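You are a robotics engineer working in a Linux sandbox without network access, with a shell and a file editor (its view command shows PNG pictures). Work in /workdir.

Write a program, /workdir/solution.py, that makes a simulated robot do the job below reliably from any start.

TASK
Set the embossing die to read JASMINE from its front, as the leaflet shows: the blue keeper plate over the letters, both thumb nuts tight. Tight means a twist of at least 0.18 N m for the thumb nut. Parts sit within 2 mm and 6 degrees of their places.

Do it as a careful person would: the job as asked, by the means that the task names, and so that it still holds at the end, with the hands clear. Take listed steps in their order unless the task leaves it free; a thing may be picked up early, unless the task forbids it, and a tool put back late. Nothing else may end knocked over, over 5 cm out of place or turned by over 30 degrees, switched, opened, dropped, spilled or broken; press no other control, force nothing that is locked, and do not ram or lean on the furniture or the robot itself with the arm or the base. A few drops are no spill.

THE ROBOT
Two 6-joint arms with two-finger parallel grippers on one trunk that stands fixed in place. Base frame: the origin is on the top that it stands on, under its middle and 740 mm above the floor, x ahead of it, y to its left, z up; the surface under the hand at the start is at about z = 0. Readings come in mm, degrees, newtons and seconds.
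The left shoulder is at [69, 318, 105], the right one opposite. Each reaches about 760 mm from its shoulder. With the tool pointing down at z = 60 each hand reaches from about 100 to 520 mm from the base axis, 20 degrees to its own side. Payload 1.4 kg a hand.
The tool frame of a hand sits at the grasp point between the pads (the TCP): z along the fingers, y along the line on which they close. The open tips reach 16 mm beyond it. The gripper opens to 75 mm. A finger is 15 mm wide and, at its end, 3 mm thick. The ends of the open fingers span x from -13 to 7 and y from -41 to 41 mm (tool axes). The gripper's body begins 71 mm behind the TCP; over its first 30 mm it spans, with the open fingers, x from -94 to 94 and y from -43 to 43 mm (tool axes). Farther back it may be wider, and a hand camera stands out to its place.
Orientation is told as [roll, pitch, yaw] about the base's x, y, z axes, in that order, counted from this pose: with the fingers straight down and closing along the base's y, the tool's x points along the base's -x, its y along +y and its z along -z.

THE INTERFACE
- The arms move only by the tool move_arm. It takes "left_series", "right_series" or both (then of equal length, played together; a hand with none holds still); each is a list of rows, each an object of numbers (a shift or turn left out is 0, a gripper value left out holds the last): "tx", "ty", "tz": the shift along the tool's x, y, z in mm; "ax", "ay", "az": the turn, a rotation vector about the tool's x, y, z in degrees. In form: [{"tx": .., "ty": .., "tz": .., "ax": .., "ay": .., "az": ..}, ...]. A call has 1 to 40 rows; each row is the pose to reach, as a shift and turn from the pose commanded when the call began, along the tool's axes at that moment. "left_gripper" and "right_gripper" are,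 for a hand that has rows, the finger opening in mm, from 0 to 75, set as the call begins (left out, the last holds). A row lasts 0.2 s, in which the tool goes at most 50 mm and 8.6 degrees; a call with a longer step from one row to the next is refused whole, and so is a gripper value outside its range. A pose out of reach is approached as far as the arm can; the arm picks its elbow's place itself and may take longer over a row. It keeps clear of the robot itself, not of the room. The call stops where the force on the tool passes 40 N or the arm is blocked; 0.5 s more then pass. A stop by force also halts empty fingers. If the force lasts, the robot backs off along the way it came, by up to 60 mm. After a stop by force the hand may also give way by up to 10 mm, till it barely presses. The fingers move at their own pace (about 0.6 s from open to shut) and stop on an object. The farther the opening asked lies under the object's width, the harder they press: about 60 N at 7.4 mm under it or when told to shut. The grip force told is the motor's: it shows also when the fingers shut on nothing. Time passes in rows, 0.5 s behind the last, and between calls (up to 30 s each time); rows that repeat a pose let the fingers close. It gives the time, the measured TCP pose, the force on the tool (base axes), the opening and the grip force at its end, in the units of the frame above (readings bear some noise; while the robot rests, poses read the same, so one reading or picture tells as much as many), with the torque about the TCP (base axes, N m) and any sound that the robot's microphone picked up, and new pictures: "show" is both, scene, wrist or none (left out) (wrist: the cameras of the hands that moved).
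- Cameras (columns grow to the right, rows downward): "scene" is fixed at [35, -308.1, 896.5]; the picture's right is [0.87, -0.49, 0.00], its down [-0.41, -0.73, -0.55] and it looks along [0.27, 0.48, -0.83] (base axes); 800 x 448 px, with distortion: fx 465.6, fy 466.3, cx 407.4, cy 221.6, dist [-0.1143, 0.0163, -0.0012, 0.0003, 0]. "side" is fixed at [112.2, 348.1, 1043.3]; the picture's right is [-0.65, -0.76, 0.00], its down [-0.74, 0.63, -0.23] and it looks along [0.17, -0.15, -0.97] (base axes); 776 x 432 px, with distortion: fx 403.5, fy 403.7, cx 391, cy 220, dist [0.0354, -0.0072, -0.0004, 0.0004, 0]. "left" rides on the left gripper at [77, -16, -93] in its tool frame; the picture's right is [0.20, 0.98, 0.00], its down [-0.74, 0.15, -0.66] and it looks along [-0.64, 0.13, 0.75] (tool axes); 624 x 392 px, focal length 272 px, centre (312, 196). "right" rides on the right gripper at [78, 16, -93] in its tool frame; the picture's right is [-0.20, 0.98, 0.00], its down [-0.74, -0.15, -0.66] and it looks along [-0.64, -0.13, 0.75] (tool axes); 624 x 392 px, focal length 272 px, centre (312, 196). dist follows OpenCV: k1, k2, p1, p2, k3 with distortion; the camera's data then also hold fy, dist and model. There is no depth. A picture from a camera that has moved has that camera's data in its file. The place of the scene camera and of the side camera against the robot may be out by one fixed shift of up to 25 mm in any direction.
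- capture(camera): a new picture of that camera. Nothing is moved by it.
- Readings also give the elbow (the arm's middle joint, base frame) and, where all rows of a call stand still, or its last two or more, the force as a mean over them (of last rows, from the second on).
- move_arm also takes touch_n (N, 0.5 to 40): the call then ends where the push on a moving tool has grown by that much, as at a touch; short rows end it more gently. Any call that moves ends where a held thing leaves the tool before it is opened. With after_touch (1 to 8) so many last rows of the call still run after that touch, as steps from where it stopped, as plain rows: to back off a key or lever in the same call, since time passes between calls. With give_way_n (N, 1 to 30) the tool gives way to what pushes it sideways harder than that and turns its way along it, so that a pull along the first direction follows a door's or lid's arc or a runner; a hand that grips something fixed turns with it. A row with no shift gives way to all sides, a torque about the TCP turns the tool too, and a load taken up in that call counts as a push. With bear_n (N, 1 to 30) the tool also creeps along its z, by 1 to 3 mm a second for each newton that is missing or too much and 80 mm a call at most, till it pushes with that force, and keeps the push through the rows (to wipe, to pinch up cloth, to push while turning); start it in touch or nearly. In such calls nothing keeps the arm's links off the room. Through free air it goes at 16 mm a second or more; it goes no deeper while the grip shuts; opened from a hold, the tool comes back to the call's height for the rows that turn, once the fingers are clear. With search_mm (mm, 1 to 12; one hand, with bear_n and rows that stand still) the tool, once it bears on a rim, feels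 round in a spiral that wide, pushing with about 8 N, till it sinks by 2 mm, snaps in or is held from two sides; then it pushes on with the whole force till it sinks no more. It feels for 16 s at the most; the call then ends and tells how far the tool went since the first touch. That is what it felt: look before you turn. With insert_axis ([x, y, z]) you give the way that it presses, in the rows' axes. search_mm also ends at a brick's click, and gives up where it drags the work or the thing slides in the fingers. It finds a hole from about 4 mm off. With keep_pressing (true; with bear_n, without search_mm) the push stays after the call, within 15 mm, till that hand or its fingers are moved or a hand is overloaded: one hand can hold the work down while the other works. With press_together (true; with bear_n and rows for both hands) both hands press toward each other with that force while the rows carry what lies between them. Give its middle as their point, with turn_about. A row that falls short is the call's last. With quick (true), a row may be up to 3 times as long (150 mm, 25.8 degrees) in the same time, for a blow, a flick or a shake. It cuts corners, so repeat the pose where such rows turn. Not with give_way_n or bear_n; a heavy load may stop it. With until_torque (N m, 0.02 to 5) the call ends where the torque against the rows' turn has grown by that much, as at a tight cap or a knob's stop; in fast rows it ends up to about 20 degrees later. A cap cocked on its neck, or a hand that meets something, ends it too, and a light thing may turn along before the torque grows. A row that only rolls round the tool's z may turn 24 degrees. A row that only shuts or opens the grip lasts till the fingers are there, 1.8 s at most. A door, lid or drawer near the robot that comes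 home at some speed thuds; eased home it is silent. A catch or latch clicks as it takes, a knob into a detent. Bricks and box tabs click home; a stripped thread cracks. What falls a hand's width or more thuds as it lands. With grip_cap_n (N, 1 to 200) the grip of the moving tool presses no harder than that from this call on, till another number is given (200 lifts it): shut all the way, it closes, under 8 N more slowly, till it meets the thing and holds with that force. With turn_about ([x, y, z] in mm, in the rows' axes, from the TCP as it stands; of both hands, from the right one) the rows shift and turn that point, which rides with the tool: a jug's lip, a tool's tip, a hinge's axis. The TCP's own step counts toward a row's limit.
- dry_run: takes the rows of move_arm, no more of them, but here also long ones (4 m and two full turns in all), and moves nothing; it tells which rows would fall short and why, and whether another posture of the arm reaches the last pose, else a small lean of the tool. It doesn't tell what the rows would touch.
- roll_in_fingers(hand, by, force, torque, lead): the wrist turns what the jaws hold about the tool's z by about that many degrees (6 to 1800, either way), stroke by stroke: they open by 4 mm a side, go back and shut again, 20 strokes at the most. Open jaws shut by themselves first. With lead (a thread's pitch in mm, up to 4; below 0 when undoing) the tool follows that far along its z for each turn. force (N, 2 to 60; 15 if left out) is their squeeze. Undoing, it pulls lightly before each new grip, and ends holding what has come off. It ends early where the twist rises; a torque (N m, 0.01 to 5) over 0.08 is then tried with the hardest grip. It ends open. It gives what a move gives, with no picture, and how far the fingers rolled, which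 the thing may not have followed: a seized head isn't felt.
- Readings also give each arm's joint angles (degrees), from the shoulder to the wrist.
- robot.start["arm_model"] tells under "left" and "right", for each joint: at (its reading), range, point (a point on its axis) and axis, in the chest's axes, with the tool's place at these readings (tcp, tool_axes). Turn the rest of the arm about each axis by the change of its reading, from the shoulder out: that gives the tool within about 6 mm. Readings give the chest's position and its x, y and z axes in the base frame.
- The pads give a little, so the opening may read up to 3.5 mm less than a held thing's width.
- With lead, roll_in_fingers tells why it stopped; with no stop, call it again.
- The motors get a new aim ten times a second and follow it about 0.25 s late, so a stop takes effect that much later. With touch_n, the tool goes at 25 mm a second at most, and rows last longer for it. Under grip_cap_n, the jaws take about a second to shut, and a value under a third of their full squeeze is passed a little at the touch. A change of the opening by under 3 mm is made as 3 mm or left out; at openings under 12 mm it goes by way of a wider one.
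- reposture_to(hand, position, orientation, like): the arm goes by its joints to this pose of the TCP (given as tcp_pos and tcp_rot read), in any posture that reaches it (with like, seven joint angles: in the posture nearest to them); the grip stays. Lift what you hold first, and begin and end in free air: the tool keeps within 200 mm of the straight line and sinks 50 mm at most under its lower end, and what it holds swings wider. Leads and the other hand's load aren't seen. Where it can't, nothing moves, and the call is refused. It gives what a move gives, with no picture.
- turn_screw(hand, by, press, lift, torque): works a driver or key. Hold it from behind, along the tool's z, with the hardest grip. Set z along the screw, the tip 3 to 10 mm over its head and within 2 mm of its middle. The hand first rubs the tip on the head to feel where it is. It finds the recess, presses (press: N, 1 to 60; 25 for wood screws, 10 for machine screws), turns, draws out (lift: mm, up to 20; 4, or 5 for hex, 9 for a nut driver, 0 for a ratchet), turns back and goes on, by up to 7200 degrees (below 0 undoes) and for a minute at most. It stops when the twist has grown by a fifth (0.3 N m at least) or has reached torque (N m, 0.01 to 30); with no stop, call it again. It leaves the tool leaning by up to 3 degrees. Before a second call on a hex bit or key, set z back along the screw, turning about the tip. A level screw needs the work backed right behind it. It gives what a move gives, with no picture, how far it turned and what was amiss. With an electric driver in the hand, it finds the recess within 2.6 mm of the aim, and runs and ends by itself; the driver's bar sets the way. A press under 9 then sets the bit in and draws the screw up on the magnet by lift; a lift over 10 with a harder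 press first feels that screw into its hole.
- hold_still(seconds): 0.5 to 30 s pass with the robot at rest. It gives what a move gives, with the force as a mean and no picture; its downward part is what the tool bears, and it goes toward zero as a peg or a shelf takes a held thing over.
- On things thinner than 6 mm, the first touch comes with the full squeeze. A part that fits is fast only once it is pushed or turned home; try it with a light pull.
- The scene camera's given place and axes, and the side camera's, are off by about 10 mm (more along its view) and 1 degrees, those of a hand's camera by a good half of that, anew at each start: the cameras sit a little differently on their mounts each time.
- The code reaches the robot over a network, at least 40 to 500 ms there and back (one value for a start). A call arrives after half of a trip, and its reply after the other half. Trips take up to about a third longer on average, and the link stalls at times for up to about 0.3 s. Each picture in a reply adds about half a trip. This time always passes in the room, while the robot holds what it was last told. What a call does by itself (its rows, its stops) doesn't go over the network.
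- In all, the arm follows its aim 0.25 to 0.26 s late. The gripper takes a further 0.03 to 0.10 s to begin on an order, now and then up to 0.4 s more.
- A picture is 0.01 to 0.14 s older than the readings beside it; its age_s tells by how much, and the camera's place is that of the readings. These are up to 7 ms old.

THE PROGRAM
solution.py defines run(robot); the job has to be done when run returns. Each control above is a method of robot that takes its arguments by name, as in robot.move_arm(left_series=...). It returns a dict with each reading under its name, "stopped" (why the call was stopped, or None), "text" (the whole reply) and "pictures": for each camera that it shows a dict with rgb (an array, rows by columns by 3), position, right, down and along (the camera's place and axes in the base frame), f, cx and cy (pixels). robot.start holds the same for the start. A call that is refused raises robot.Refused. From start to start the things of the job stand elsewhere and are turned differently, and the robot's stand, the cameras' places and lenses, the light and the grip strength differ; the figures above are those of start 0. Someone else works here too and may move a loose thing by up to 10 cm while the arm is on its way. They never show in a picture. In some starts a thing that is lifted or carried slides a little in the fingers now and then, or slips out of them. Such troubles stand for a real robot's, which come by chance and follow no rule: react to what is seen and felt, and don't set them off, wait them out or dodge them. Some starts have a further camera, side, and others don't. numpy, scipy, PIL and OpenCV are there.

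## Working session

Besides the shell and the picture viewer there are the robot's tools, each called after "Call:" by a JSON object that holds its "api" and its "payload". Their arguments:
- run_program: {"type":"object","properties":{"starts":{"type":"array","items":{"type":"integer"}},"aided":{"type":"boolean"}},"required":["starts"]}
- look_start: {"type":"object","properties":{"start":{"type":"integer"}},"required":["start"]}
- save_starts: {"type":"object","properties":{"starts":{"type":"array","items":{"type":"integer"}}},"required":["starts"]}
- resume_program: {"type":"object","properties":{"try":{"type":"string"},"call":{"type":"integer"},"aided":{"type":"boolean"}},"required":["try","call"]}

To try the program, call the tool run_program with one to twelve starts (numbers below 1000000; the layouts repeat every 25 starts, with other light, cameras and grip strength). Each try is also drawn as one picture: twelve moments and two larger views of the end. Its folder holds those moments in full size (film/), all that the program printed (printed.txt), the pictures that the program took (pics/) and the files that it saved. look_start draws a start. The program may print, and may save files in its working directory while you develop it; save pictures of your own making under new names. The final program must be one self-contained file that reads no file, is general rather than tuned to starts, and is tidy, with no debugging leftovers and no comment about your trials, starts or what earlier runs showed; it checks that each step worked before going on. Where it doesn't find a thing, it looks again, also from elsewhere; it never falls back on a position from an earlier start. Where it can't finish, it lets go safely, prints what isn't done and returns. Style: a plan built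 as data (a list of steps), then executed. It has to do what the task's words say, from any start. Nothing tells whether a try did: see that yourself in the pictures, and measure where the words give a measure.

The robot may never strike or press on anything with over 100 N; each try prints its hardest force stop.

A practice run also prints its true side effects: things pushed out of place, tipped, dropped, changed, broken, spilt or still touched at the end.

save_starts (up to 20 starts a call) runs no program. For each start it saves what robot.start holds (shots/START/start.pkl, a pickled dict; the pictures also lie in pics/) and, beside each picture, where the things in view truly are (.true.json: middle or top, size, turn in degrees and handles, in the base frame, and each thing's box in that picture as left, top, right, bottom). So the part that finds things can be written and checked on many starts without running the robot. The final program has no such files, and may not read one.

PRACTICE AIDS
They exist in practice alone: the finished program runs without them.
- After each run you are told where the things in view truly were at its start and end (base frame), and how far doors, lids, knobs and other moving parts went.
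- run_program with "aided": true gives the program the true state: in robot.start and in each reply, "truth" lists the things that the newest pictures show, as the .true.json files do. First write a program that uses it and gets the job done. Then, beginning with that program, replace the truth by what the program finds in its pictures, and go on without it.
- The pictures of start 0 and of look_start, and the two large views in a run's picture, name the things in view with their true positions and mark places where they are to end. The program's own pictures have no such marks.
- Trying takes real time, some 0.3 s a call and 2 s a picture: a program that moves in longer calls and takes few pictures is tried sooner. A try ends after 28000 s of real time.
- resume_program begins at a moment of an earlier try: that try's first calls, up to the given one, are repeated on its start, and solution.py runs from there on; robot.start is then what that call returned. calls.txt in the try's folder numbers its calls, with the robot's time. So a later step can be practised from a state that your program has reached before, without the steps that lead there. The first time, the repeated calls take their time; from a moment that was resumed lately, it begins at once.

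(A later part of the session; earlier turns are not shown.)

```bash
cd /workdir/src; cat 70_bench.py 90_plan.py
```

```text
# ---------------------------------------------------------------- finding out what lies where

WORD, SYMMETRIC = "JASMINE", "SINO"
REACHED = (np.array([330.0, 100.0]), (560, 620))  # the middle and the half size of the part of the bench that is searched
ALL_YAWS = {"die": np.arange(0, 180, 4), "tray": np.arange(0, 180, 4), "plate": np.arange(0, 180, 4), "nut": [0],
            "block": [0, 45, 90, 135]}


def levelled(where, level):
    return flat(*where[:2, 3], level, yaw_of(where))


def best_fit(view, shape, guesses, spread, reaches, hidden, noise):
    """The best fit from several level guesses, leaving out those that end up leaning."""
    fits = [fit([view], shape, guess, spread, reaches, hidden, noise) for guess in guesses]
    return max(fits, key=lambda found: (lean_of(found.pose) < 2 + 2.5 * spread[3], found.merit()))


def filled_die_shape(parts):
    """The shape of the die with these blocks, and perhaps the plate, on their seats."""
    blocks = [part for part in parts if part.kind == "block"]

    def shape(eye, view):
        samples = die_shape(eye, view)
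        if len(parts) > len(blocks):
            samples = np.vstack([samples[~behind_boxes(samples[:, :3], eye, PLATE_BOXES, 0.7)], plate_shape(eye, view)])
        for block in blocks:
            samples = samples[~Thing("block", block.seat).hides(samples[:, :3], eye)]
        return np.vstack([samples] + [placed(letter_edges(block.letter, eye - block.seat[:3, 3]), shifted(block.seat, UP))
                                      for block in blocks])
    return shape


class Bench:
    """The things on the bench and the arms that look for them."""

    def __init__(self, robot):
        self.robot, self.things = robot, [Thing("pole", pose())]
        self.hands = left, right = [Hand(robot, side, self.things) for side in SIDES]
        left.other, right.other = right, left
        self.calibration = Calibration(self.hands)
        self.views = {name: self.without_arms(View(picture))
                      for name, picture in robot.start["pictures"].items() if name not in SIDES}
        self.glimpses, self.faces = [], {}

    def all(self, kind):
        return [thing for thing in self.things if thing.kind == kind]

    def block(self, letter):
        return next((block for block in self.all("block") if block.letter == letter), None)

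    @property
    def die(self):
        return self.all("die")[0]

    # -------- the fixed cameras

    def without_arms(self, view):
        for hand in self.hands:
            centres, radii = hand.balls(hand.joints)
            centres = apply(inverse(view.camera), centres[0])
            for pixel, size in zip(view.pixels(centres), view.focal[0] * (radii + 8) / np.maximum(centres[:, 2], 100)):
                cv2.circle(view.clear, (int(pixel[0]), int(pixel[1])), int(size), 0, -1)
        return view

    def refresh_views(self):
        for hand in self.hands:
            hand.park()
        for name, view in self.views.items():
            self.views[name] = self.without_arms(View(self.robot.capture(camera=name)["pictures"][name], view.camera))

    def candidates(self, kind, count=1):
        """The likeliest places [(score, pose, camera)] of a kind of thing."""
        centre, span = np.r_[REACHED[0], LEVELS[kind][0]], REACHED[1]
        step = 2.5 if kind in ("nut", "block") else 5
        found = [(score, where, name) for name, view in self.views.items()
                 for score, where in search([view], PATTERNS[kind], centre, span, step, ALL_YAWS[kind], count)]
        return sorted(found, key=lambda candidate: -candidate[0])

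    def find_leaflet(self, margin):
        """The leaflet stands facing the die."""
        views = list(self.views.values())
        found = [search(views, PATTERNS["leaflet"], np.r_[REACHED[0], 0], REACHED[1], 8, yaw + np.arange(0, 30, 3))[0]
                 for yaw in range(0, 360, 30)]
        sights = [apply(inverse(where), self.die.pose[:3, 3]) for _, where in found]
        found = [candidate for candidate, (x, y, _) in zip(found, sights) if -y > 0.6 * abs(x) + 100]
        self.things[:] = [thing for thing in self.things if thing.kind != "leaflet"]
        if found:
            self.things.append(Thing("leaflet", max(found, key=lambda candidate: candidate[0])[1], margin))

    def survey(self):
        """A first, rough place for everything."""
        del self.things[1:]
        for kind in ("die", "tray", "plate"):
            found = self.candidates(kind)
            self.things.append(Thing(kind, found[0][1], 50))
            self.glimpses += [(self.things[-1], where, name) for _, where, name in found]
        self.find_leaflet(60)

    def correct_cameras(self):
        """Set the fixed cameras right by the things that a hand's camera has found since."""
        ends = np.array([(-110, 0, 0), (110, 0, 0)])
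        for name, view in self.views.items():
            pairs = [(apply(seen, ends * np.sign(seen[:3, 0] @ thing.pose[:3, 0])), apply(thing.pose, ends))
                     for thing, seen, camera in self.glimpses if camera == name and not thing.margin]
            pairs = [pair for pair in pairs if np.linalg.norm(pair[0] - pair[1], axis=1).max() < 90]
            if pairs:
                seen, true = np.concatenate(pairs, 1)
                pixels, told = view.project(seen), view.camera

                def misses(step):
                    return np.r_[(view.pixels(apply(inverse(moved(told, step)), true)) - pixels).ravel() / 2,
                                 step / (20, 20, 20, 1, 1, 1)]
                view.camera = moved(told, least_squares(misses, np.zeros(6), loss="soft_l1").x)
        self.glimpses = []

    # -------- the hands' cameras

    def hider(self, *seen):
        """A test for points that lie behind loose things other than those to be seen."""
        things = [thing for thing in self.things if thing.kind in WIDTHS and thing not in seen and not thing.margin]
        return lambda points, eye: np.any([np.zeros(len(points), bool)]
                                          + [thing.hides(points, eye) for thing in things], 0)

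    def level_of(self, kind, where):
        if kind == "block":
            return 4.0 * (self.all("tray")[0].distance(np.r_[where[:2, 3], 2]) <= 0)
        return min(LEVELS[kind], key=lambda z: abs(z - where[2, 3]))

    def learn(self, hand, thing, found):
        """Take a sighting in; gives the thing's pose as this hand has to reckon with it here."""
        seen = inverse(hand.tool) @ found.pose
        level = self.level_of(thing.kind, found.pose)
        self.calibration.add(hand, found, level, thing.kind == "die")
        thing.pose, thing.margin = levelled(hand.tool @ seen, level), 0
        if thing.kind == "plate" and level:
            self.things[:] = [other for other in self.things if other.kind != "rest"]
            self.things.append(Thing("rest", levelled(thing.pose, 0)))
        if thing.kind == "die":
            thing.pose = flat(*self.calibration.die[:2], DIE_TOP, self.calibration.die[2])
            for part in self.things:
                part.pose = part.pose if part.seat is None else thing.pose @ part.seat
        return hand.tool @ seen

    def see_die(self, hand, view):
        """The die's pose near where it is expected, or None."""
        parts = [part for part in self.things if part.seat is not None and part.kind != "nut"]
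        spread = hand.doubt * np.array([2, 2, 1.2, 0.4, 0.4, 0.4])
        starts = [((0, 0, 0), (10, 7, 5, 3.5, 2.5, 2))] + [(start, (4, 3, 2, 2)) for start in
                                                           ((0, 0, 0), (2, 0, 0), (-2, 0, 0), (0, 2, 0), (0, -2, 0))]
        found = max((fit([view], filled_die_shape(parts), self.die.pose, spread, reaches, self.hider(*parts), 1.0, start)
                     for start, reaches in starts), key=Fit.merit)
        return self.learn(hand, self.die, found) if found.share > 0.5 and found.count > 60 else None

    def spot(self, hand, view, thing, near, span, turn=None):
        """The thing's pose if it shows within span of a place and within turn of its yaw, else None."""
        kind, doubt = thing.kind, hand.doubt
        pattern = PATTERNS[thing.letter or kind]
        yaws = ALL_YAWS[kind] if kind != "block" else np.arange(0, 360, 8)
        if turn is not None and kind != "nut":
            yaws = yaw_of(thing.pose) + np.arange(-turn, turn + 1, 3)
        step = {"block": 0.7, "nut": 1.5}.get(kind, 2.5)
        others = [other.pose[:2, 3] for other in self.all(kind) if other is not thing and not other.margin]
        places = [(score, where) for level in LEVELS[kind] for score, where in search(
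            [view], pattern, np.r_[near[:2], level], span, step, yaws, 1 if span < 30 else 3, 25)
            if score > 0.25 and all(norm(other - where[:2, 3]) > 14 for other in others)]
        if kind == "tray":
            if not places or places[0][0] < 0.6:
                return None
            thing.pose, thing.margin = places[0][1], 0
            return thing.pose
        if kind == "block":
            places = [place for place in places if self.letter_at(view, place[1]) == thing.letter]
        guesses = [levelled(where, self.level_of(kind, where)) for _, where in places]
        if kind != "block" or thing.letter in SYMMETRIC:
            guesses = [where @ flat(0, 0, 0, 180 * (where[:3, 0] @ thing.pose[:3, 0] < 0)) for where in guesses]
        guesses += [thing.pose] * (kind == "die" and not thing.margin)
        if not guesses:
            return None
        if doubt > 2:
            guesses = [shifted(guess, z * UP) for guess in guesses for z in (-12, 0, 12)]
        spread, noise = np.array([15, 15, 3 * doubt, doubt, doubt, 0.1 if kind == "nut" else 4]), 0.5
        if kind == "plate":
            spread, noise = 0.45 * spread, 1.5
        reaches = (6, 5, 3.5, 2.5, 2) if kind == "block" else (14, 10, 8, 7, 5, 3.5, 2.5, 2)
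        found = best_fit(view, thing.shape(), guesses, spread, reaches, self.hider(thing), noise)
        if kind in ("die", "plate"):
            guesses = [found.pose @ pose((x, 0, 0)) for x in (-40, -20, -10, 0, 10, 20, 40)]
            found = best_fit(view, thing.shape(), guesses, spread, reaches[2:], self.hider(thing), noise)
        if found.share < 0.55 or found.count < (25 if kind in ("block", "nut") else 150):
            return None
        return self.learn(hand, thing, found)

    def see_again(self, hand, thing, where):
        """The pose of a thing that was just seen, now from close by; None if it is gone."""
        view, spread = hand.look(), (1.2, 1.2, 1.2, 0.6, 0.6, 0.1 if thing.kind == "nut" else 1)
        found = max((fit([view], thing.shape(), where, spread, (8, 6, 5, 3.5, 2.5, 2), self.hider(thing), 1.0, (0, y, 0))
                     for y in ((0, -2.5, 2.5) if thing.kind == "plate" else (0,))), key=Fit.merit)
        return found.pose if found.share > 0.4 and norm(gap(where, found.pose)[:3]) < 6 else None

    @staticmethod
    def letter_scores(view, where, turns=(0, 180)):
        """For each letter: how well it shows at a place, and its best pose there."""
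        yaws = np.add.outer(yaw_of(where) + np.array(turns), (-3, 0, 3)).ravel()
        return {letter: search([view], PATTERNS[letter], where[:3, 3], 4, 0.6, yaws)[0] for letter in STROKES}

    def letter_at(self, view, where):
        scores = self.letter_scores(view, where, (0, 90, 180, 270))
        return max(scores, key=lambda letter: scores[letter][0])

    def read_tray(self):
        """Find the blocks in the tray, and tell which is which."""
        tray, slots = self.all("tray")[0], []
        self.seek(tray)
        for x in (-65, 65):
            hand, view = self.look_at(apply(tray.pose, (x, 0, 30)), (150, 190, 240))
            if hand is None:
                continue
            for score, where in search([view], PATTERNS["block"], tray.pose[:3, 3] + 4 * UP, 160, 1.5,
                                       [yaw_of(tray.pose)], 16, 24):
                if score > 0.4 and self.level_of("block", where):
                    slots.append(self.letter_scores(view, where))
        slots.sort(key=lambda slot: -max(score for score, _ in slot.values()))
        places = np.array([max(slot.values(), key=lambda found: found[0])[1][:2, 3] for slot in slots])
        slots = [slot for k, slot in enumerate(slots) if (np.linalg.norm(places[:k] - places[k], axis=1) > 18).all()]
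        gone = [block.letter for block in self.all("block") if block.seat is not None or block.pose[2, 3] < 1]
        letters = [letter for letter in STROKES if letter not in gone]
        scores = np.array([[slot[letter][0] for letter in letters] for slot in slots]).reshape(-1, len(letters))
        found = {letters[j]: slots[i][letters[j]][1] for i, j in zip(*linear_sum_assignment(-scores ** 3))
                 if scores[i, j] > 0.25}
        upright = sum(where[:3, 0] for letter, where in found.items() if letter not in SYMMETRIC)
        for letter in letters:
            if letter in found or letter in WORD:
                if self.block(letter) is None:
                    self.things.append(Thing("block", shifted(tray.pose, 4 * UP), letter=letter))
                block = self.block(letter)
                block.pose, block.margin = found.get(letter, block.pose), 0 if letter in found else 1
                if letter in SYMMETRIC and np.dot(block.pose[:3, 0], upright).sum() < 0:
                    block.pose = block.pose @ flat(0, 0, 0, 180)

    def look_at(self, point, distances, away_from=None):
        """Bring the best placed hand's camera before a point, but not close to away_from; gives the hand and its view."""
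        options = [(cost + 0.3 * hand.parked + hand.doubt / 3, hand, tool) for hand in self.hands if not hand.load
                   for tool, cost in zip(*vantages(hand, point, distances))
                   if away_from is None or norm(apply(tool, hand.mount[:3, 3]) - away_from) > 0.8 * distances[0]]
        for _, hand, tool in sorted(options, key=lambda option: option[0])[:30:6]:
            with contextlib.suppress(Unreachable):
                return hand, hand.look_from(tool)
        return None, None

    def leads(self, thing):
        """Places to look for a thing: where it was, where the fixed cameras suggest, then all over the bench."""
        last = thing.pose[:3, 3].copy()
        yield last
        self.refresh_views()
        known = [other.pose[:2, 3] for other in self.all(thing.kind) if other is not thing and not other.margin]
        yield from [where[:3, 3] for _, where, _ in self.candidates(thing.kind, 3 + len(known))
                    if all(norm(place - where[:2, 3]) > 25 for place in known)][:4]
        yield from sorted(grid(range(-100, 800, 210), range(-420, 700, 210), 0), key=lambda place: norm(place - last))

    def seek(self, thing):
        distances = {"block": (150, 190, 240), "nut": (150, 200, 260, 320, 400)}.get(thing.kind, (250, 300, 350, 420))
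        for lead in self.leads(thing):
            hand, view = self.look_at(np.r_[lead[:2], 25], distances)
            if hand and self.spot(hand, view, thing, lead, 130) is not None:
                return hand
        raise Trouble(f"the {thing} is nowhere to be seen")

    def find_again(self, thing):
        """A thing is not where it was; a block may have gone along with its tray."""
        thing.margin = 1
        if thing.kind == "block" and thing.pose[2, 3] > 1:
            self.read_tray()

    def calibrate(self, hand):
        """Look at the die from postures far apart, which tells the arm's errors."""
        been = []
        for k in range(9):
            spots = [(0, (250, 300, 350))] if len(been) < 2 else [(x, (180, 220, 260)) for x in (-40, 40)]
            tools = np.concatenate([vantages(hand, apply(self.die.pose, (x, 0, 0)), away, 0.45)[0] for x, away in spots])
            if len(been) == 6 or not len(tools):
                break
            shares = hand.sees(tools, apply(self.die.pose, patch(135, 30, 0, step=15)))
            tools = tools[shares >= min(0.88, shares.max() - 0.1)]
            apart = np.linalg.norm((hand.aim(tools)[:, None] - np.reshape(been, (-1, 6))) * (1, 1, 1, 1, 1, 0.5), axis=2)
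            order = np.argsort(-apart.min(1, initial=1e3), kind="stable")
            try:
                view = hand.look_from(tools[order[5 * (k - len(been)) % len(order)]])
            except Unreachable:
                continue
            where = self.spot(hand, view, self.die, self.die.pose[:3, 3], 28 if len(been) > 2 else 70, 9)
            if where is not None:
                been.append(hand.joints)
                self.note_faces(view, inverse(hand.tool @ hand.mount) @ where)
                hand.doubt = (3, 3, 2, 1.5, 1, 1)[len(been) - 1]

    def note_faces(self, view, die):
        """Note how red the middle of each long face of the die looks; die is its pose in the camera's axes."""
        eye = inverse(die)[:3, 3]
        for side in (-1, 1):
            if side * eye[1] - DIE_HALF[1] > 0.2 * norm(eye):
                label = np.array([(x, side * DIE_HALF[1], z) for x in range(-20, 21, 2) for z in range(-17, -6, 2)])
                pixels = view.pixels(apply(die, label))
                if view.sample(view.clear, pixels).mean() > 0.6:
                    self.faces[side] = max(self.faces.get(side, 0), view.sample(view.map("red"), pixels).mean())

    def find_front(self):
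        """The front is the long face with the red label."""
        for side in (-1, 1):
            if side not in self.faces and max(self.faces.values(), default=0) < 0.1:
                hand, view = self.look_at(apply(self.die.pose, (0, side * 90, 20)), (160, 210))
                if hand:
                    self.note_faces(view, inverse(view.camera) @ self.die.pose)
        if not self.faces:
            raise Trouble("the front of the die cannot be seen")
        return max((-1, 1), key=lambda side: self.faces.get(side, 0.1))

    def free_spots(self, thing):
        """Level poses on the bare bench top where a thing can be set down."""
        places = grid(range(-60, 720, 30), range(-400, 660, 30), 0)
        spots = flat(places[:, :1], places[:, 1:2], 0, np.arange(0, 360, 30) + 0 * places[:, :1]).reshape(-1, 4, 4)
        balls = thing.balls()
        centres = apply(spots, balls[:, :3]) + 60 * UP
        others = [Thing(other.kind, shifted(other.pose, 60 * UP), other.margin)
                  for other in self.things if other is not thing]
        around = apply(spots, np.vstack([balls[::3, :3] * (1, 1, 0) + step for step in grid((-22, 22), (-22, 22), 0)]))
        bare = np.max([view.looks("table", around) for view in self.views.values()], 0)
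        return spots[(clearance(centres, balls[:, 3], others) > 24) & (bare.mean(1) > 0.7)]


# ---------------------------------------------------------------- the steps

def find_die(bench):
    bench.survey()
    bench.refresh_views()
    bench.survey()
    first = bench.seek(bench.die)
    for hand in (first, first.other):
        bench.calibrate(hand)
    if bench.find_front() > 0:
        bench.calibration.turn_die()
        bench.die.pose = bench.die.pose @ flat(0, 0, 0, 180)


def find_parts(bench):
    bench.read_tray()
    bench.correct_cameras()
    bench.find_leaflet(20 if len(bench.views) > 1 else 30)
    bench.seek(bench.all("plate")[0])
    while len(bench.all("nut")) < len(STUDS):
        known = [nut.pose[:2, 3] for nut in bench.all("nut")]
        where = next(where for _, where, _ in bench.candidates("nut", 3)
                     if all(norm(where[:2, 3] - place) > 22 for place in known))
        bench.things.append(Thing("nut", where, 15))
        bench.seek(bench.things[-1])


def next_fetch(bench):
    """Of the plate and the nuts that lie too far for a proper grasp: the easiest one to bring nearer, and how.
    If none can be had, a nut that may be in the way."""
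    def moves(parts, avoided=()):
        for part in parts:
            with contextlib.suppress(Trouble):
                yield part, stopover_move(bench, part, seats_of(bench, part), avoided=avoided)

    loose = [part for part in bench.all("nut") + bench.all("plate") if part.seat is None]
    for part in loose:
        if part.margin:
            bench.seek(part)
    far = [part for part in loose if direct_move(bench, part, seats_of(bench, part)).cost >= DETOUR]
    beside = [nut for nut in loose if nut.kind == "nut" and any(0 < apart(nut, part) < 200 for part in far)]
    options = list(moves(far)) or list(moves(beside, far))
    return min(options, key=lambda option: option[1].cost, default=(None, None))


def fetch_far_parts(bench):
    for _ in range(8):
        part, move = next_fetch(bench)
        if part is None:
            return
        if take(bench, part, move):
            set_down(move.hand, move)


def read_word(bench):
    """For each pocket: how well the right letter shows in it the right way up, and how well anything else."""
    right, other = np.zeros(len(WORD)), np.zeros(len(WORD))
    for x in (0, -45, 45):
        hand, view = bench.look_at(apply(bench.die.pose, (x, 0, 20)), (150, 190, 240))
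        if hand is None:
            continue
        die = bench.see_die(hand, view)
        for k, letter in enumerate(WORD):
            seat = (bench.die.pose if die is None else die) @ pocket_seat(k)
            scores = {(name, turn * (name not in SYMMETRIC)): score for turn in (0, 180)
                      for name, (score, _) in bench.letter_scores(view, seat, (turn,)).items()}
            score = scores.pop((letter, 0))
            if score > right[k]:
                right[k], other[k] = score, max(scores.values())
        if (right > np.maximum(other, 0.25)).all():
            break
    return right, other


def check_word(bench):
    for letter, right, other in zip(WORD, *read_word(bench)):
        block = bench.block(letter)
        if max(right, other) < 0.12:
            block.seat, block.margin = None, 1
            bring(bench, block)
        elif other > right + 0.2:
            raise Trouble(f"the die does not read {WORD} at the {letter}")


def lay_plate(bench):
    bring(bench, bench.all("plate")[0])


def fasten_nut(bench, stud):
    nut = next((nut for nut in bench.all("nut") if nut.seat is not None and nut.seat[0, 3] == stud), None)
    if nut is None:
        nut = min((nut for nut in bench.all("nut") if nut.seat is None),
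                  key=lambda nut: direct_move(bench, nut, seats_of(bench, nut)).cost)
        bring(bench, nut)
    screw_down(bench, nut)


def clear_hands(bench):
    recover(bench)
    for hand in bench.hands:
        hand.park()


SURVEY = [("find the die and its front", find_die), ("find the letters, the plate and the nuts", find_parts)]


def assembly(bench):
    return ([("fetch the far parts", fetch_far_parts)]
            + [(f"set the {block}", bring, block) for block in letter_order(bench)]
            + [("check the word", check_word), ("lay the keeper plate", lay_plate)]
            + [(f"fasten nut {n + 1}", fasten_nut, stud) for n, stud in enumerate(STUDS)])


def recover(bench):
    """After a trouble: get the hands empty and clear of the work."""
    for hand in bench.hands:
        thing = hand.load
        if thing and hand.width < 5:
            let_go(hand, levelled(hand.tool @ hand.hold, 0), 40)
            thing.margin = 1
        if hand.tool[2, 3] < 85:
            hand.rise(90 - hand.tool[2, 3], 6, may_stop=True)
        if hand.load:
            set_down(hand, stopover_move(bench, thing, seats_of(bench, thing)))


def perform(bench, step):
    name, action, *arguments = step
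    for attempt in range(6):
        try:
            if attempt:
                recover(bench)
            action(bench, *arguments)
            print(f"done: {name}")
            return True
        except (Trouble, bench.robot.Refused) as trouble:
            print(f"trouble with '{name}': {trouble}")
    return False


def run(robot):
    bench = Bench(robot)
    plan = list(SURVEY)
    while plan and perform(bench, plan[0]):
        if plan.pop(0) == SURVEY[-1]:
            plan += assembly(bench)
    perform(bench, ("clear the hands", clear_hands))
    if plan:
        print("NOT DONE: " + "; ".join(step[0] for step in plan))
```

```bash
cd /workdir/src; cat 80_job.py
```

```text
# ---------------------------------------------------------------- choosing a hand and a grasp

DETOUR = 7.0  # a single grasp that costs more is given up for two


class Move:
    """A hand, its grasp in the part's frame, and the pose that the part is taken to: a seat on the die or a spot."""

    def __init__(self, cost, hand, grasp, goal, final):
        self.cost, self.hand, self.grasp, self.goal, self.final = cost, hand, grasp, goal, final


def wide_opening(thing, grasp):
    return RIM_OPENING if by_rim(thing.pose @ grasp) else min(75.0, WIDTHS[thing.kind] + 19 + 8 * (thing.kind == "plate"))


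def taking_costs(hand, thing, tools, own):
    return own + hand.doubt / 2 + awkwardness(hand, thing.pose @ tools, wide_opening(thing, tools[0]), [thing])


def putting_costs(bench, hand, thing, seats, tools):
    """A hand that tilts much has its camera low, where it judges distance badly."""
    return (awkwardness(hand, bench.die.pose @ seats[:, None] @ tools, WIDTHS[thing.kind], [thing], 50)
            + hand.doubt / 2 + np.minimum(np.maximum(tilt_of(tools) - 26, 0) / 7, 2.5) ** 2 * (thing.kind != "nut"))


def direct_move(bench, thing, seats):
    """The best move that takes a part to one of its seats in one grasp."""
    tools, own = grasps(thing.kind)
    moves = []
    for hand in bench.hands:
        costs = taking_costs(hand, thing, tools, own) + putting_costs(bench, hand, thing, seats, tools)
        seat, k = np.unravel_index(np.argmin(costs), costs.shape)
        moves.append(Move(costs[seat, k] + 0.2 * hand.parked, hand, tools[k], seats[seat], True))
    return min(moves, key=lambda move: move.cost)


def resting(thing, spots, grasp):
    """The part's poses at these spots while a finger is still under its rim."""
    return shifted(spots, 12.5 * UP * (thing.kind == "plate") * by_rim(grasp))


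def stopover_move(bench, thing, seats, roughly=False, avoided=()):
    """The best move to a spot on the bench from where a second grasp takes the part to its seat.
    Roughly, only its cost is wanted."""
    def cheapest(options):
        return sorted((option for option in options if np.isfinite(option[0])), key=lambda option: option[0])[:10]

    tools, own = grasps(thing.kind)
    firsts = [option for hand in bench.hands for kinds in ((tools, own), fetching_grasps(thing.kind))
              for option in cheapest(zip(taking_costs(hand, thing, *kinds), itertools.repeat(hand), kinds[0]))]
    if thing in [hand.load for hand in bench.hands]:
        firsts = [(0, hand, inverse(hand.hold)) for hand in bench.hands if hand.load is thing]
    seconds = [option for hand in bench.hands for option in cheapest(
        zip(own + putting_costs(bench, hand, thing, seats, tools).min(0), itertools.repeat(hand), tools))]
    if not firsts or not seconds:
        raise Trouble(f"the {thing} is out of reach" if seconds else f"the place of the {thing} is out of reach")
    if roughly:
        return Move(sum(min(option[0] for option in options) for options in (firsts, seconds)) + 3, None, None, None, False)

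    def costs(options, spots, checked):
        return np.array([cost + awkwardness(hand, resting(thing, spots, grasp) @ grasp,
                                            wide_opening(thing, grasp) if checked else None, [thing], 45, 12)
                         for cost, hand, grasp in options])

    spots = bench.free_spots(thing)
    for other in avoided:
        spots = spots[np.linalg.norm(spots[:, :3, 3] - other.pose[:3, 3], axis=1) > 330]
    detours = np.linalg.norm(spots[:, :3, 3] - thing.pose[:3, 3], axis=1) / 400
    hopes = costs(firsts, spots, False).min(0) + costs(seconds, spots, False).min(0) + detours
    order = np.argsort(hopes)[:np.isfinite(hopes).sum()]
    for start in range(0, len(order), 150):
        some = order[start:start + 150]
        first = costs(firsts, spots[some], True)
        total = first.min(0) + costs(seconds, spots[some], True).min(0) + detours[some]
        if np.isfinite(total.min()):
            _, hand, grasp = firsts[np.argmin(first[:, np.argmin(total)])]
            return Move(total.min(), hand, grasp, resting(thing, spots[some[np.argmin(total)]], grasp), False)
    raise Trouble(f"there is no room to set the {thing} down")


def choose_move(bench, thing, seats, roughly=False):
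    moves = [direct_move(bench, thing, seats)]
    if moves[0].cost > DETOUR:
        with contextlib.suppress(*[Trouble] * bool(np.isfinite(moves[0].cost))):
            moves.append(stopover_move(bench, thing, seats, roughly))
    return min(moves, key=lambda move: move.cost)


def pocket_seat(k):
    return flat(POCKETS[k], 0, -POCKET_DEPTH)


def seats_of(bench, thing):
    """The poses, in the die's frame, that a part may end in."""
    if thing.kind == "block":
        return pocket_seat(WORD.index(thing.letter))[None]
    if thing.kind == "plate":
        return flat(0, 0, 0, np.array([0, 180]))
    taken = [nut.seat[0, 3] for nut in bench.all("nut") if nut.seat is not None]
    return flat(next(x for x in STUDS if x not in taken), 0, PLATE_TOP, np.arange(0, 360, 15))


def letter_order(bench):
    """The word's blocks, beginning at the end that leaves the fingers more room in the tray and on the die."""
    def cost(blocks):
        total, poses = 0, [block.pose for block in blocks]
        for block in blocks:
            try:
                total += choose_move(bench, block, seats_of(bench, block), roughly=True).cost
            except Trouble:
                total += 100
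            block.pose = bench.die.pose @ seats_of(bench, block)[0]
        for block, where in zip(blocks, poses):
            block.pose = where
        return total
    blocks = [bench.block(letter) for letter in WORD]
    return min((blocks, blocks[::-1]), key=cost)


# ---------------------------------------------------------------- handling the parts

# Heights above its seat at which a part first meets the die, and at which it is home or safely on its way.
ENTRY = {"block": 10.0, "plate": 26.5, "nut": 18.5}
HOME = {"block": 0.0, "plate": 0.0, "nut": 9.0}
RUB = 1.5
# Where to try, along and across the camera's line of sight.
TRIES = [(0, 0), (1.5, 0), (-1.5, 0), (0, 1.2), (0, -1.2), (3, 0), (-3, 0), (1.5, 1.2), (-1.5, -1.2), (1.5, -1.2),
         (-1.5, 1.2), (4.5, 0), (-4.5, 0)]


def lowest(hand, tool):
    """The height of the held part's lowest point at a pose of the tool."""
    balls = hand.load.balls()
    return (apply(tool @ hand.hold, balls[:, :3])[:, 2] - balls[:, 3]).min() + 3


def well_held(hand):
    kind, hold = hand.load.kind, inverse(hand.hold)
    across = 16.0 if kind == "block" and abs(hold[0, 1]) > 0.7 else WIDTHS[kind]
    return abs(hand.width - ({"plate": 8.0, "nut": 11.7}[kind] if by_rim(hold) else across) + 0.5) < 3


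def check_grip(hand):
    if not well_held(hand):
        raise Trouble(f"the {hand.load} is not held as it should be")


def see_held(hand):
    """Check on the part in the fingers, and note it if it has slid; gives the view."""
    view = hand.look()
    check_grip(hand)
    shape, turn = hand.load.shape(held=True), np.kron(np.eye(2), hand.tool[:3, :3])

    def refit(guess, spread, reaches):
        prior = turn @ np.diag(np.array(spread) ** -2.0) @ turn.T
        return fit([view], shape, hand.tool @ guess, prior, reaches, noise=1.5)

    found = refit(hand.hold, (0.6, 0.3, 0.6, 0.3, 1, 0.3), (4, 3, 2))
    if hand.load.kind == "plate":
        found = max((refit(hand.hold @ pose((x, 0, 0)), (2, 0.3, 0.6, 0.3, 1, 0.3), (4, 3, 2))
                     for x in (0, -5, 5, -10, 10)), key=Fit.merit)
    middle = pose(TIP - (0, 0, 5))
    slid = max((refit(middle @ nudge(np.array([x, 0, z, 0, pitch, 0])) @ inverse(middle) @ hand.hold,
                      (2, 0.3, 2, 0.3, 6, 0.3), (8, 6, 5, 3.5, 2.5, 2))
                for x, z, pitch in ((0, 0, 0), (-4, 0, 0), (4, 0, 0), (0, 4, 0), (0, 0, -10), (0, 0, 10))), key=Fit.merit)
    if slid.share > max(found.share + 0.2, 0.5) and slid.count > 1.5 * found.count:
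        found = slid
    if found.share > 0.35:
        hand.hold = inverse(hand.tool) @ found.pose
    hand.load.pose = hand.tool @ hand.hold
    return view


def let_go(hand, where, opening):
    hand.load.pose, hand.load = where, None
    hand.grip(opening)


def withdraw(hand, tool):
    """Take the open fingers away from a part that stands on its own."""
    if by_rim(tool):
        hand.glide(shifted(tool, 2 * UP), 5)
        hand.glide(above(tool, 2), 3)
    hand.glide(hand.eased(above(tool, 40)), 8)


def sight(bench, thing, move):
    """Bring the open hand above a part; gives the part's pose as seen from there, or None."""
    hand, tool = move.hand, thing.pose @ move.grasp
    height = 35 + 2.5 * max(0, tilt_of(tool) - 28) * (not by_rim(tool))
    for more in (0, 25):
        hand.travel(hand.eased(above(tool, height + more), 60), opening=wide_opening(thing, move.grasp))
        where = bench.spot(hand, hand.look(), thing, thing.pose[:3, 3], 20, 9)
        if where is not None:
            return where
    return None


def close_in(bench, thing, move, where):
    """Bring the open fingers down beside a part, or before its rim; gives its pose as seen from there, or None."""
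    hand = move.hand
    for stage in range(2):
        tool = above(where @ move.grasp, 1.5) if by_rim(move.grasp) else where @ move.grasp
        if stage and norm(gap(hand.tool, tool)[:3]) < 2:
            break
        if not stage and norm(gap(hand.tool, tool)[:2]) > 4:
            hand.glide(hand.eased(shifted(tool, 33 * UP)), 6)
        hand.glide(tool, 6)
        hand.settle(tool, 1.0, 1.2, 2)
        where = bench.see_again(hand, thing, where) if hand.tool[2, 3] < tool[2, 3] + 8 else None
        if where is None:
            hand.rise(35)
            break
    return where


def take(bench, thing, move):
    """Pick a part up. Gives False, with the part's place corrected or put in doubt, if it has to be planned anew."""
    hand, grasp, expected = move.hand, move.grasp, thing.pose
    where = sight(bench, thing, move)
    if where is not None:
        if norm(gap(expected, thing.pose)) > 12 or np.isinf(awkwardness(hand, thing.pose @ grasp, None, lift=25)):
            return False
        where = close_in(bench, thing, move, where)
    if where is None:
        bench.find_again(thing)
        return False
    tool = where @ grasp
    for share in (0.4, -0.06) if by_rim(tool) else ():
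        hand.glide(shifted(tool, (above(tool, 0) - tool)[:3, 3] * share), 2, press=2)
    hand.grip(0)
    hand.load, hand.hold = thing, between_pads(inverse(hand.tool) @ where, thing.kind)
    if not well_held(hand):
        let_go(hand, thing.pose, wide_opening(thing, grasp))
        withdraw(hand, tool)
        thing.margin = 1
        return False
    hand.glide(hand.eased(above(tool, 40 + max(0, where[2, 3] - lowest(hand, tool)))), 6)
    check_grip(hand)
    return True


def set_down(hand, move):
    """Put the held part on a spot of the bench."""
    thing = hand.load
    tool = move.goal @ (move.grasp if by_rim(move.grasp) else inverse(hand.hold))
    touching = shifted(tool, max(0, -lowest(hand, tool)) * UP)
    hand.travel(hand.eased(shifted(touching, 35 * UP)))
    check_grip(hand)
    hand.glide(touching, 4, press=2)
    let_go(hand, levelled(move.goal, 0), RIM_OPENING if by_rim(tool) else WIDTHS[thing.kind] + 12)
    thing.margin = 1
    withdraw(hand, tool)


def sink(hand, tool):
    """Go down toward a pose with a tremor."""
    turns = np.arange(8)[:, None]
    way = shifted(tool, np.maximum(0, 1 - (turns + 1) / 5) * (hand.tool[2, 3] - tool[2, 3]) * UP)
    hand.drive(np.vstack([hand.aim(way) + TREMOR * (-1) ** turns, hand.aim(tool)]))


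def rub(hand, tool, radius, sway):
    """Bear down lightly at a pose with a tremor, circling round it and swaying about the vertical."""
    turns = np.arange(16)[:, None]
    angles = turns * np.pi / 8
    steps = np.c_[radius * np.cos(angles), radius * np.sin(angles), np.zeros((16, 3)), sway * np.sin(2 * angles)]
    hand.drive(np.vstack([hand.aim(moved(tool, steps)) + TREMOR * (-1) ** turns, hand.aim(tool)]), press=RUB)


def work_in(hand, tool, kind):
    """Work the held part down toward a pose of the tool; gives whether it got home."""
    radii, stuck, height = [1.5, 3], False, hand.tool[2, 3] - tool[2, 3]
    while height > HOME[kind] + 1.5 and (radii or not stuck):
        if stuck:
            rub(hand, shifted(tool, height * UP), radii.pop(0), 1.0 * (kind == "plate"))
        else:
            sink(hand, shifted(tool, max(min(height, ENTRY[kind]) - 5, HOME[kind] - 2.5) * UP))
        before, height = height, hand.tool[2, 3] - tool[2, 3]
        stuck = height > min(before, ENTRY[kind]) - 2.5
        if not stuck:
            tool, radii = pose(np.r_[hand.tool[:2, 3], tool[2, 3]], tool[:3, :3]), [1, 2, 3, 2, 3]
    return height < HOME[kind] + 3


def insert(bench, move):
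    """Bring the held part onto its seat on the die, and let go of it there."""
    hand, seat = move.hand, move.goal
    thing, die = hand.load, bench.die.pose
    entry = ENTRY[thing.kind]

    def target(height, aside=(0, 0)):
        tool = die @ seat @ inverse(hand.hold)
        return shifted(tool, rot(yaw_of(tool) * UP) @ (*aside, height))

    def look():
        seen = bench.see_die(hand, see_held(hand))
        return bench.die.pose if seen is None else seen

    hand.travel(target(entry + 22))
    die = look()
    for aside in TRIES:
        hand.glide(target(entry + 5, aside), 5)
        for _ in range(2):
            hand.settle(target(entry + 5, aside), 0.7, 2, 2)
            die = look()
            if norm(gap(hand.tool, target(0, aside))[:2]) < 1.2:
                break
        if work_in(hand, target(0, aside), thing.kind):
            check_grip(hand)
            thing.seat = seat
            let_go(hand, bench.die.pose @ seat, WIDTHS[thing.kind] + 9)
            return hand.rise(45)
        hand.glide(target(entry + 12), 5)
    raise Trouble(f"the {thing} does not go onto its seat")


def bring(bench, thing):
    """Fetch a part and seat it, by way of the bench top where one grasp cannot do both."""
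    for _ in range(7):
        if thing.margin:
            bench.seek(thing)
        move = choose_move(bench, thing, seats_of(bench, thing))
        if take(bench, thing, move):
            if move.final:
                return insert(bench, move)
            set_down(move.hand, move)
    raise Trouble(f"the {thing} cannot be picked up")


# ---------------------------------------------------------------- screwing a nut down

TIGHT, STROKE_GRIP, STROKE_OPENING = 0.3, 24.0, 42.0


def stroke_poses(bench, nut):
    """The hand and the tool's poses, in the die's frame, for the longest clockwise stroke round a stud."""
    yaws, options = np.arange(720, 0, -5.0), []
    for hand, tilt in itertools.product(bench.hands, (0, 10, 20, 28, 34, 40, 45)):
        tools = flat(*nut.seat[:3, 3] + UP, yaws) @ nut_pinch(0, tilt)
        joints = hand.aim(bench.die.pose @ tools)
        free = hand.leeway(joints) > 7
        if free.any():
            free[free] = hand.room(joints[free], STROKE_OPENING, ignore=[nut], alone=True) > 2
        runs = [list(run) for good, run in itertools.groupby(range(len(yaws)), free.__getitem__) if good]
        options += [(5 * len(run) - tilt - 20 * hand.doubt, hand, tools[run]) for run in runs if len(run) > 5]
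    if not options:
        raise Trouble("no hand can turn the nut")
    return max(options, key=lambda option: option[0])[1:]


def nut_height(bench, hand, nut):
    """The die's pose, and how high the nut stands above its seat (None if it is not on its stud)."""
    view = hand.look()
    die = bench.see_die(hand, view)
    die = bench.die.pose if die is None else die
    found = max((fit([view], nut_shape, shifted(die @ nut.seat, z * UP), (0.4, 0.4, 6, 0.2, 0.2, 0.1),
                     (6, 5, 3.5, 2.5, 2), noise=2.0) for z in (0, 3, 6, 9, 12)), key=Fit.merit)
    return die, (inverse(die @ nut.seat) @ found.pose)[2, 3] if found.share > 0.4 else None


def tighten(hand, die, tools):
    """Turn slowly with the hardest grip; gives whether the nut has resisted as a tight one does."""
    hand.follow(np.array([hand.joints, hand.aim(die @ tools[0])]))
    hand.grip(0)
    postures = hand.aim(die @ tools[:9])
    stopped = hand.drive(np.vstack([between(a, b, 2.5)[1:] for a, b in zip(postures, postures[1:])]),
                         may_stop=True, until_torque=TIGHT)
    hand.grip(STROKE_OPENING)
    return bool(stopped) and "torque" in stopped


def screw_down(bench, nut):
    hand, tools = stroke_poses(bench, nut)
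    at = len(tools) // 2
    hand.travel(hand.eased(shifted(bench.die.pose @ tools[at], 30 * UP)), opening=STROKE_OPENING)
    die, height = nut_height(bench, hand, nut)
    if height is None:
        nut.seat, nut.margin = None, 1
        raise Trouble("the nut is not on its stud")
    hand.glide(die @ tools[at], 6)
    for stroke in range(4 + 3600 // (5 * len(tools))):
        postures = hand.aim(die @ tools)
        hand.follow(np.vstack([hand.joints, postures[at::-1]]))
        hand.settle(die @ tools[0], 1.5, 1.5, 1)
        hand.grip(STROKE_GRIP)
        stopped = hand.follow(postures, may_stop=True, until_torque=0.15)
        at = np.argmin(np.abs(postures - hand.joints).sum(1))
        hand.grip(STROKE_OPENING)
        if stopped or stroke % 3 == 2:
            die, height = nut_height(bench, hand, nut)
            if height is not None and height < (2 if stopped else 0.6):
                at = min(at, len(tools) - 9)
                if tighten(hand, die, tools[at:]) and tighten(hand, die, tools[at:]):
                    return hand.rise(40)
    raise Trouble("the nut does not come down tight")
```

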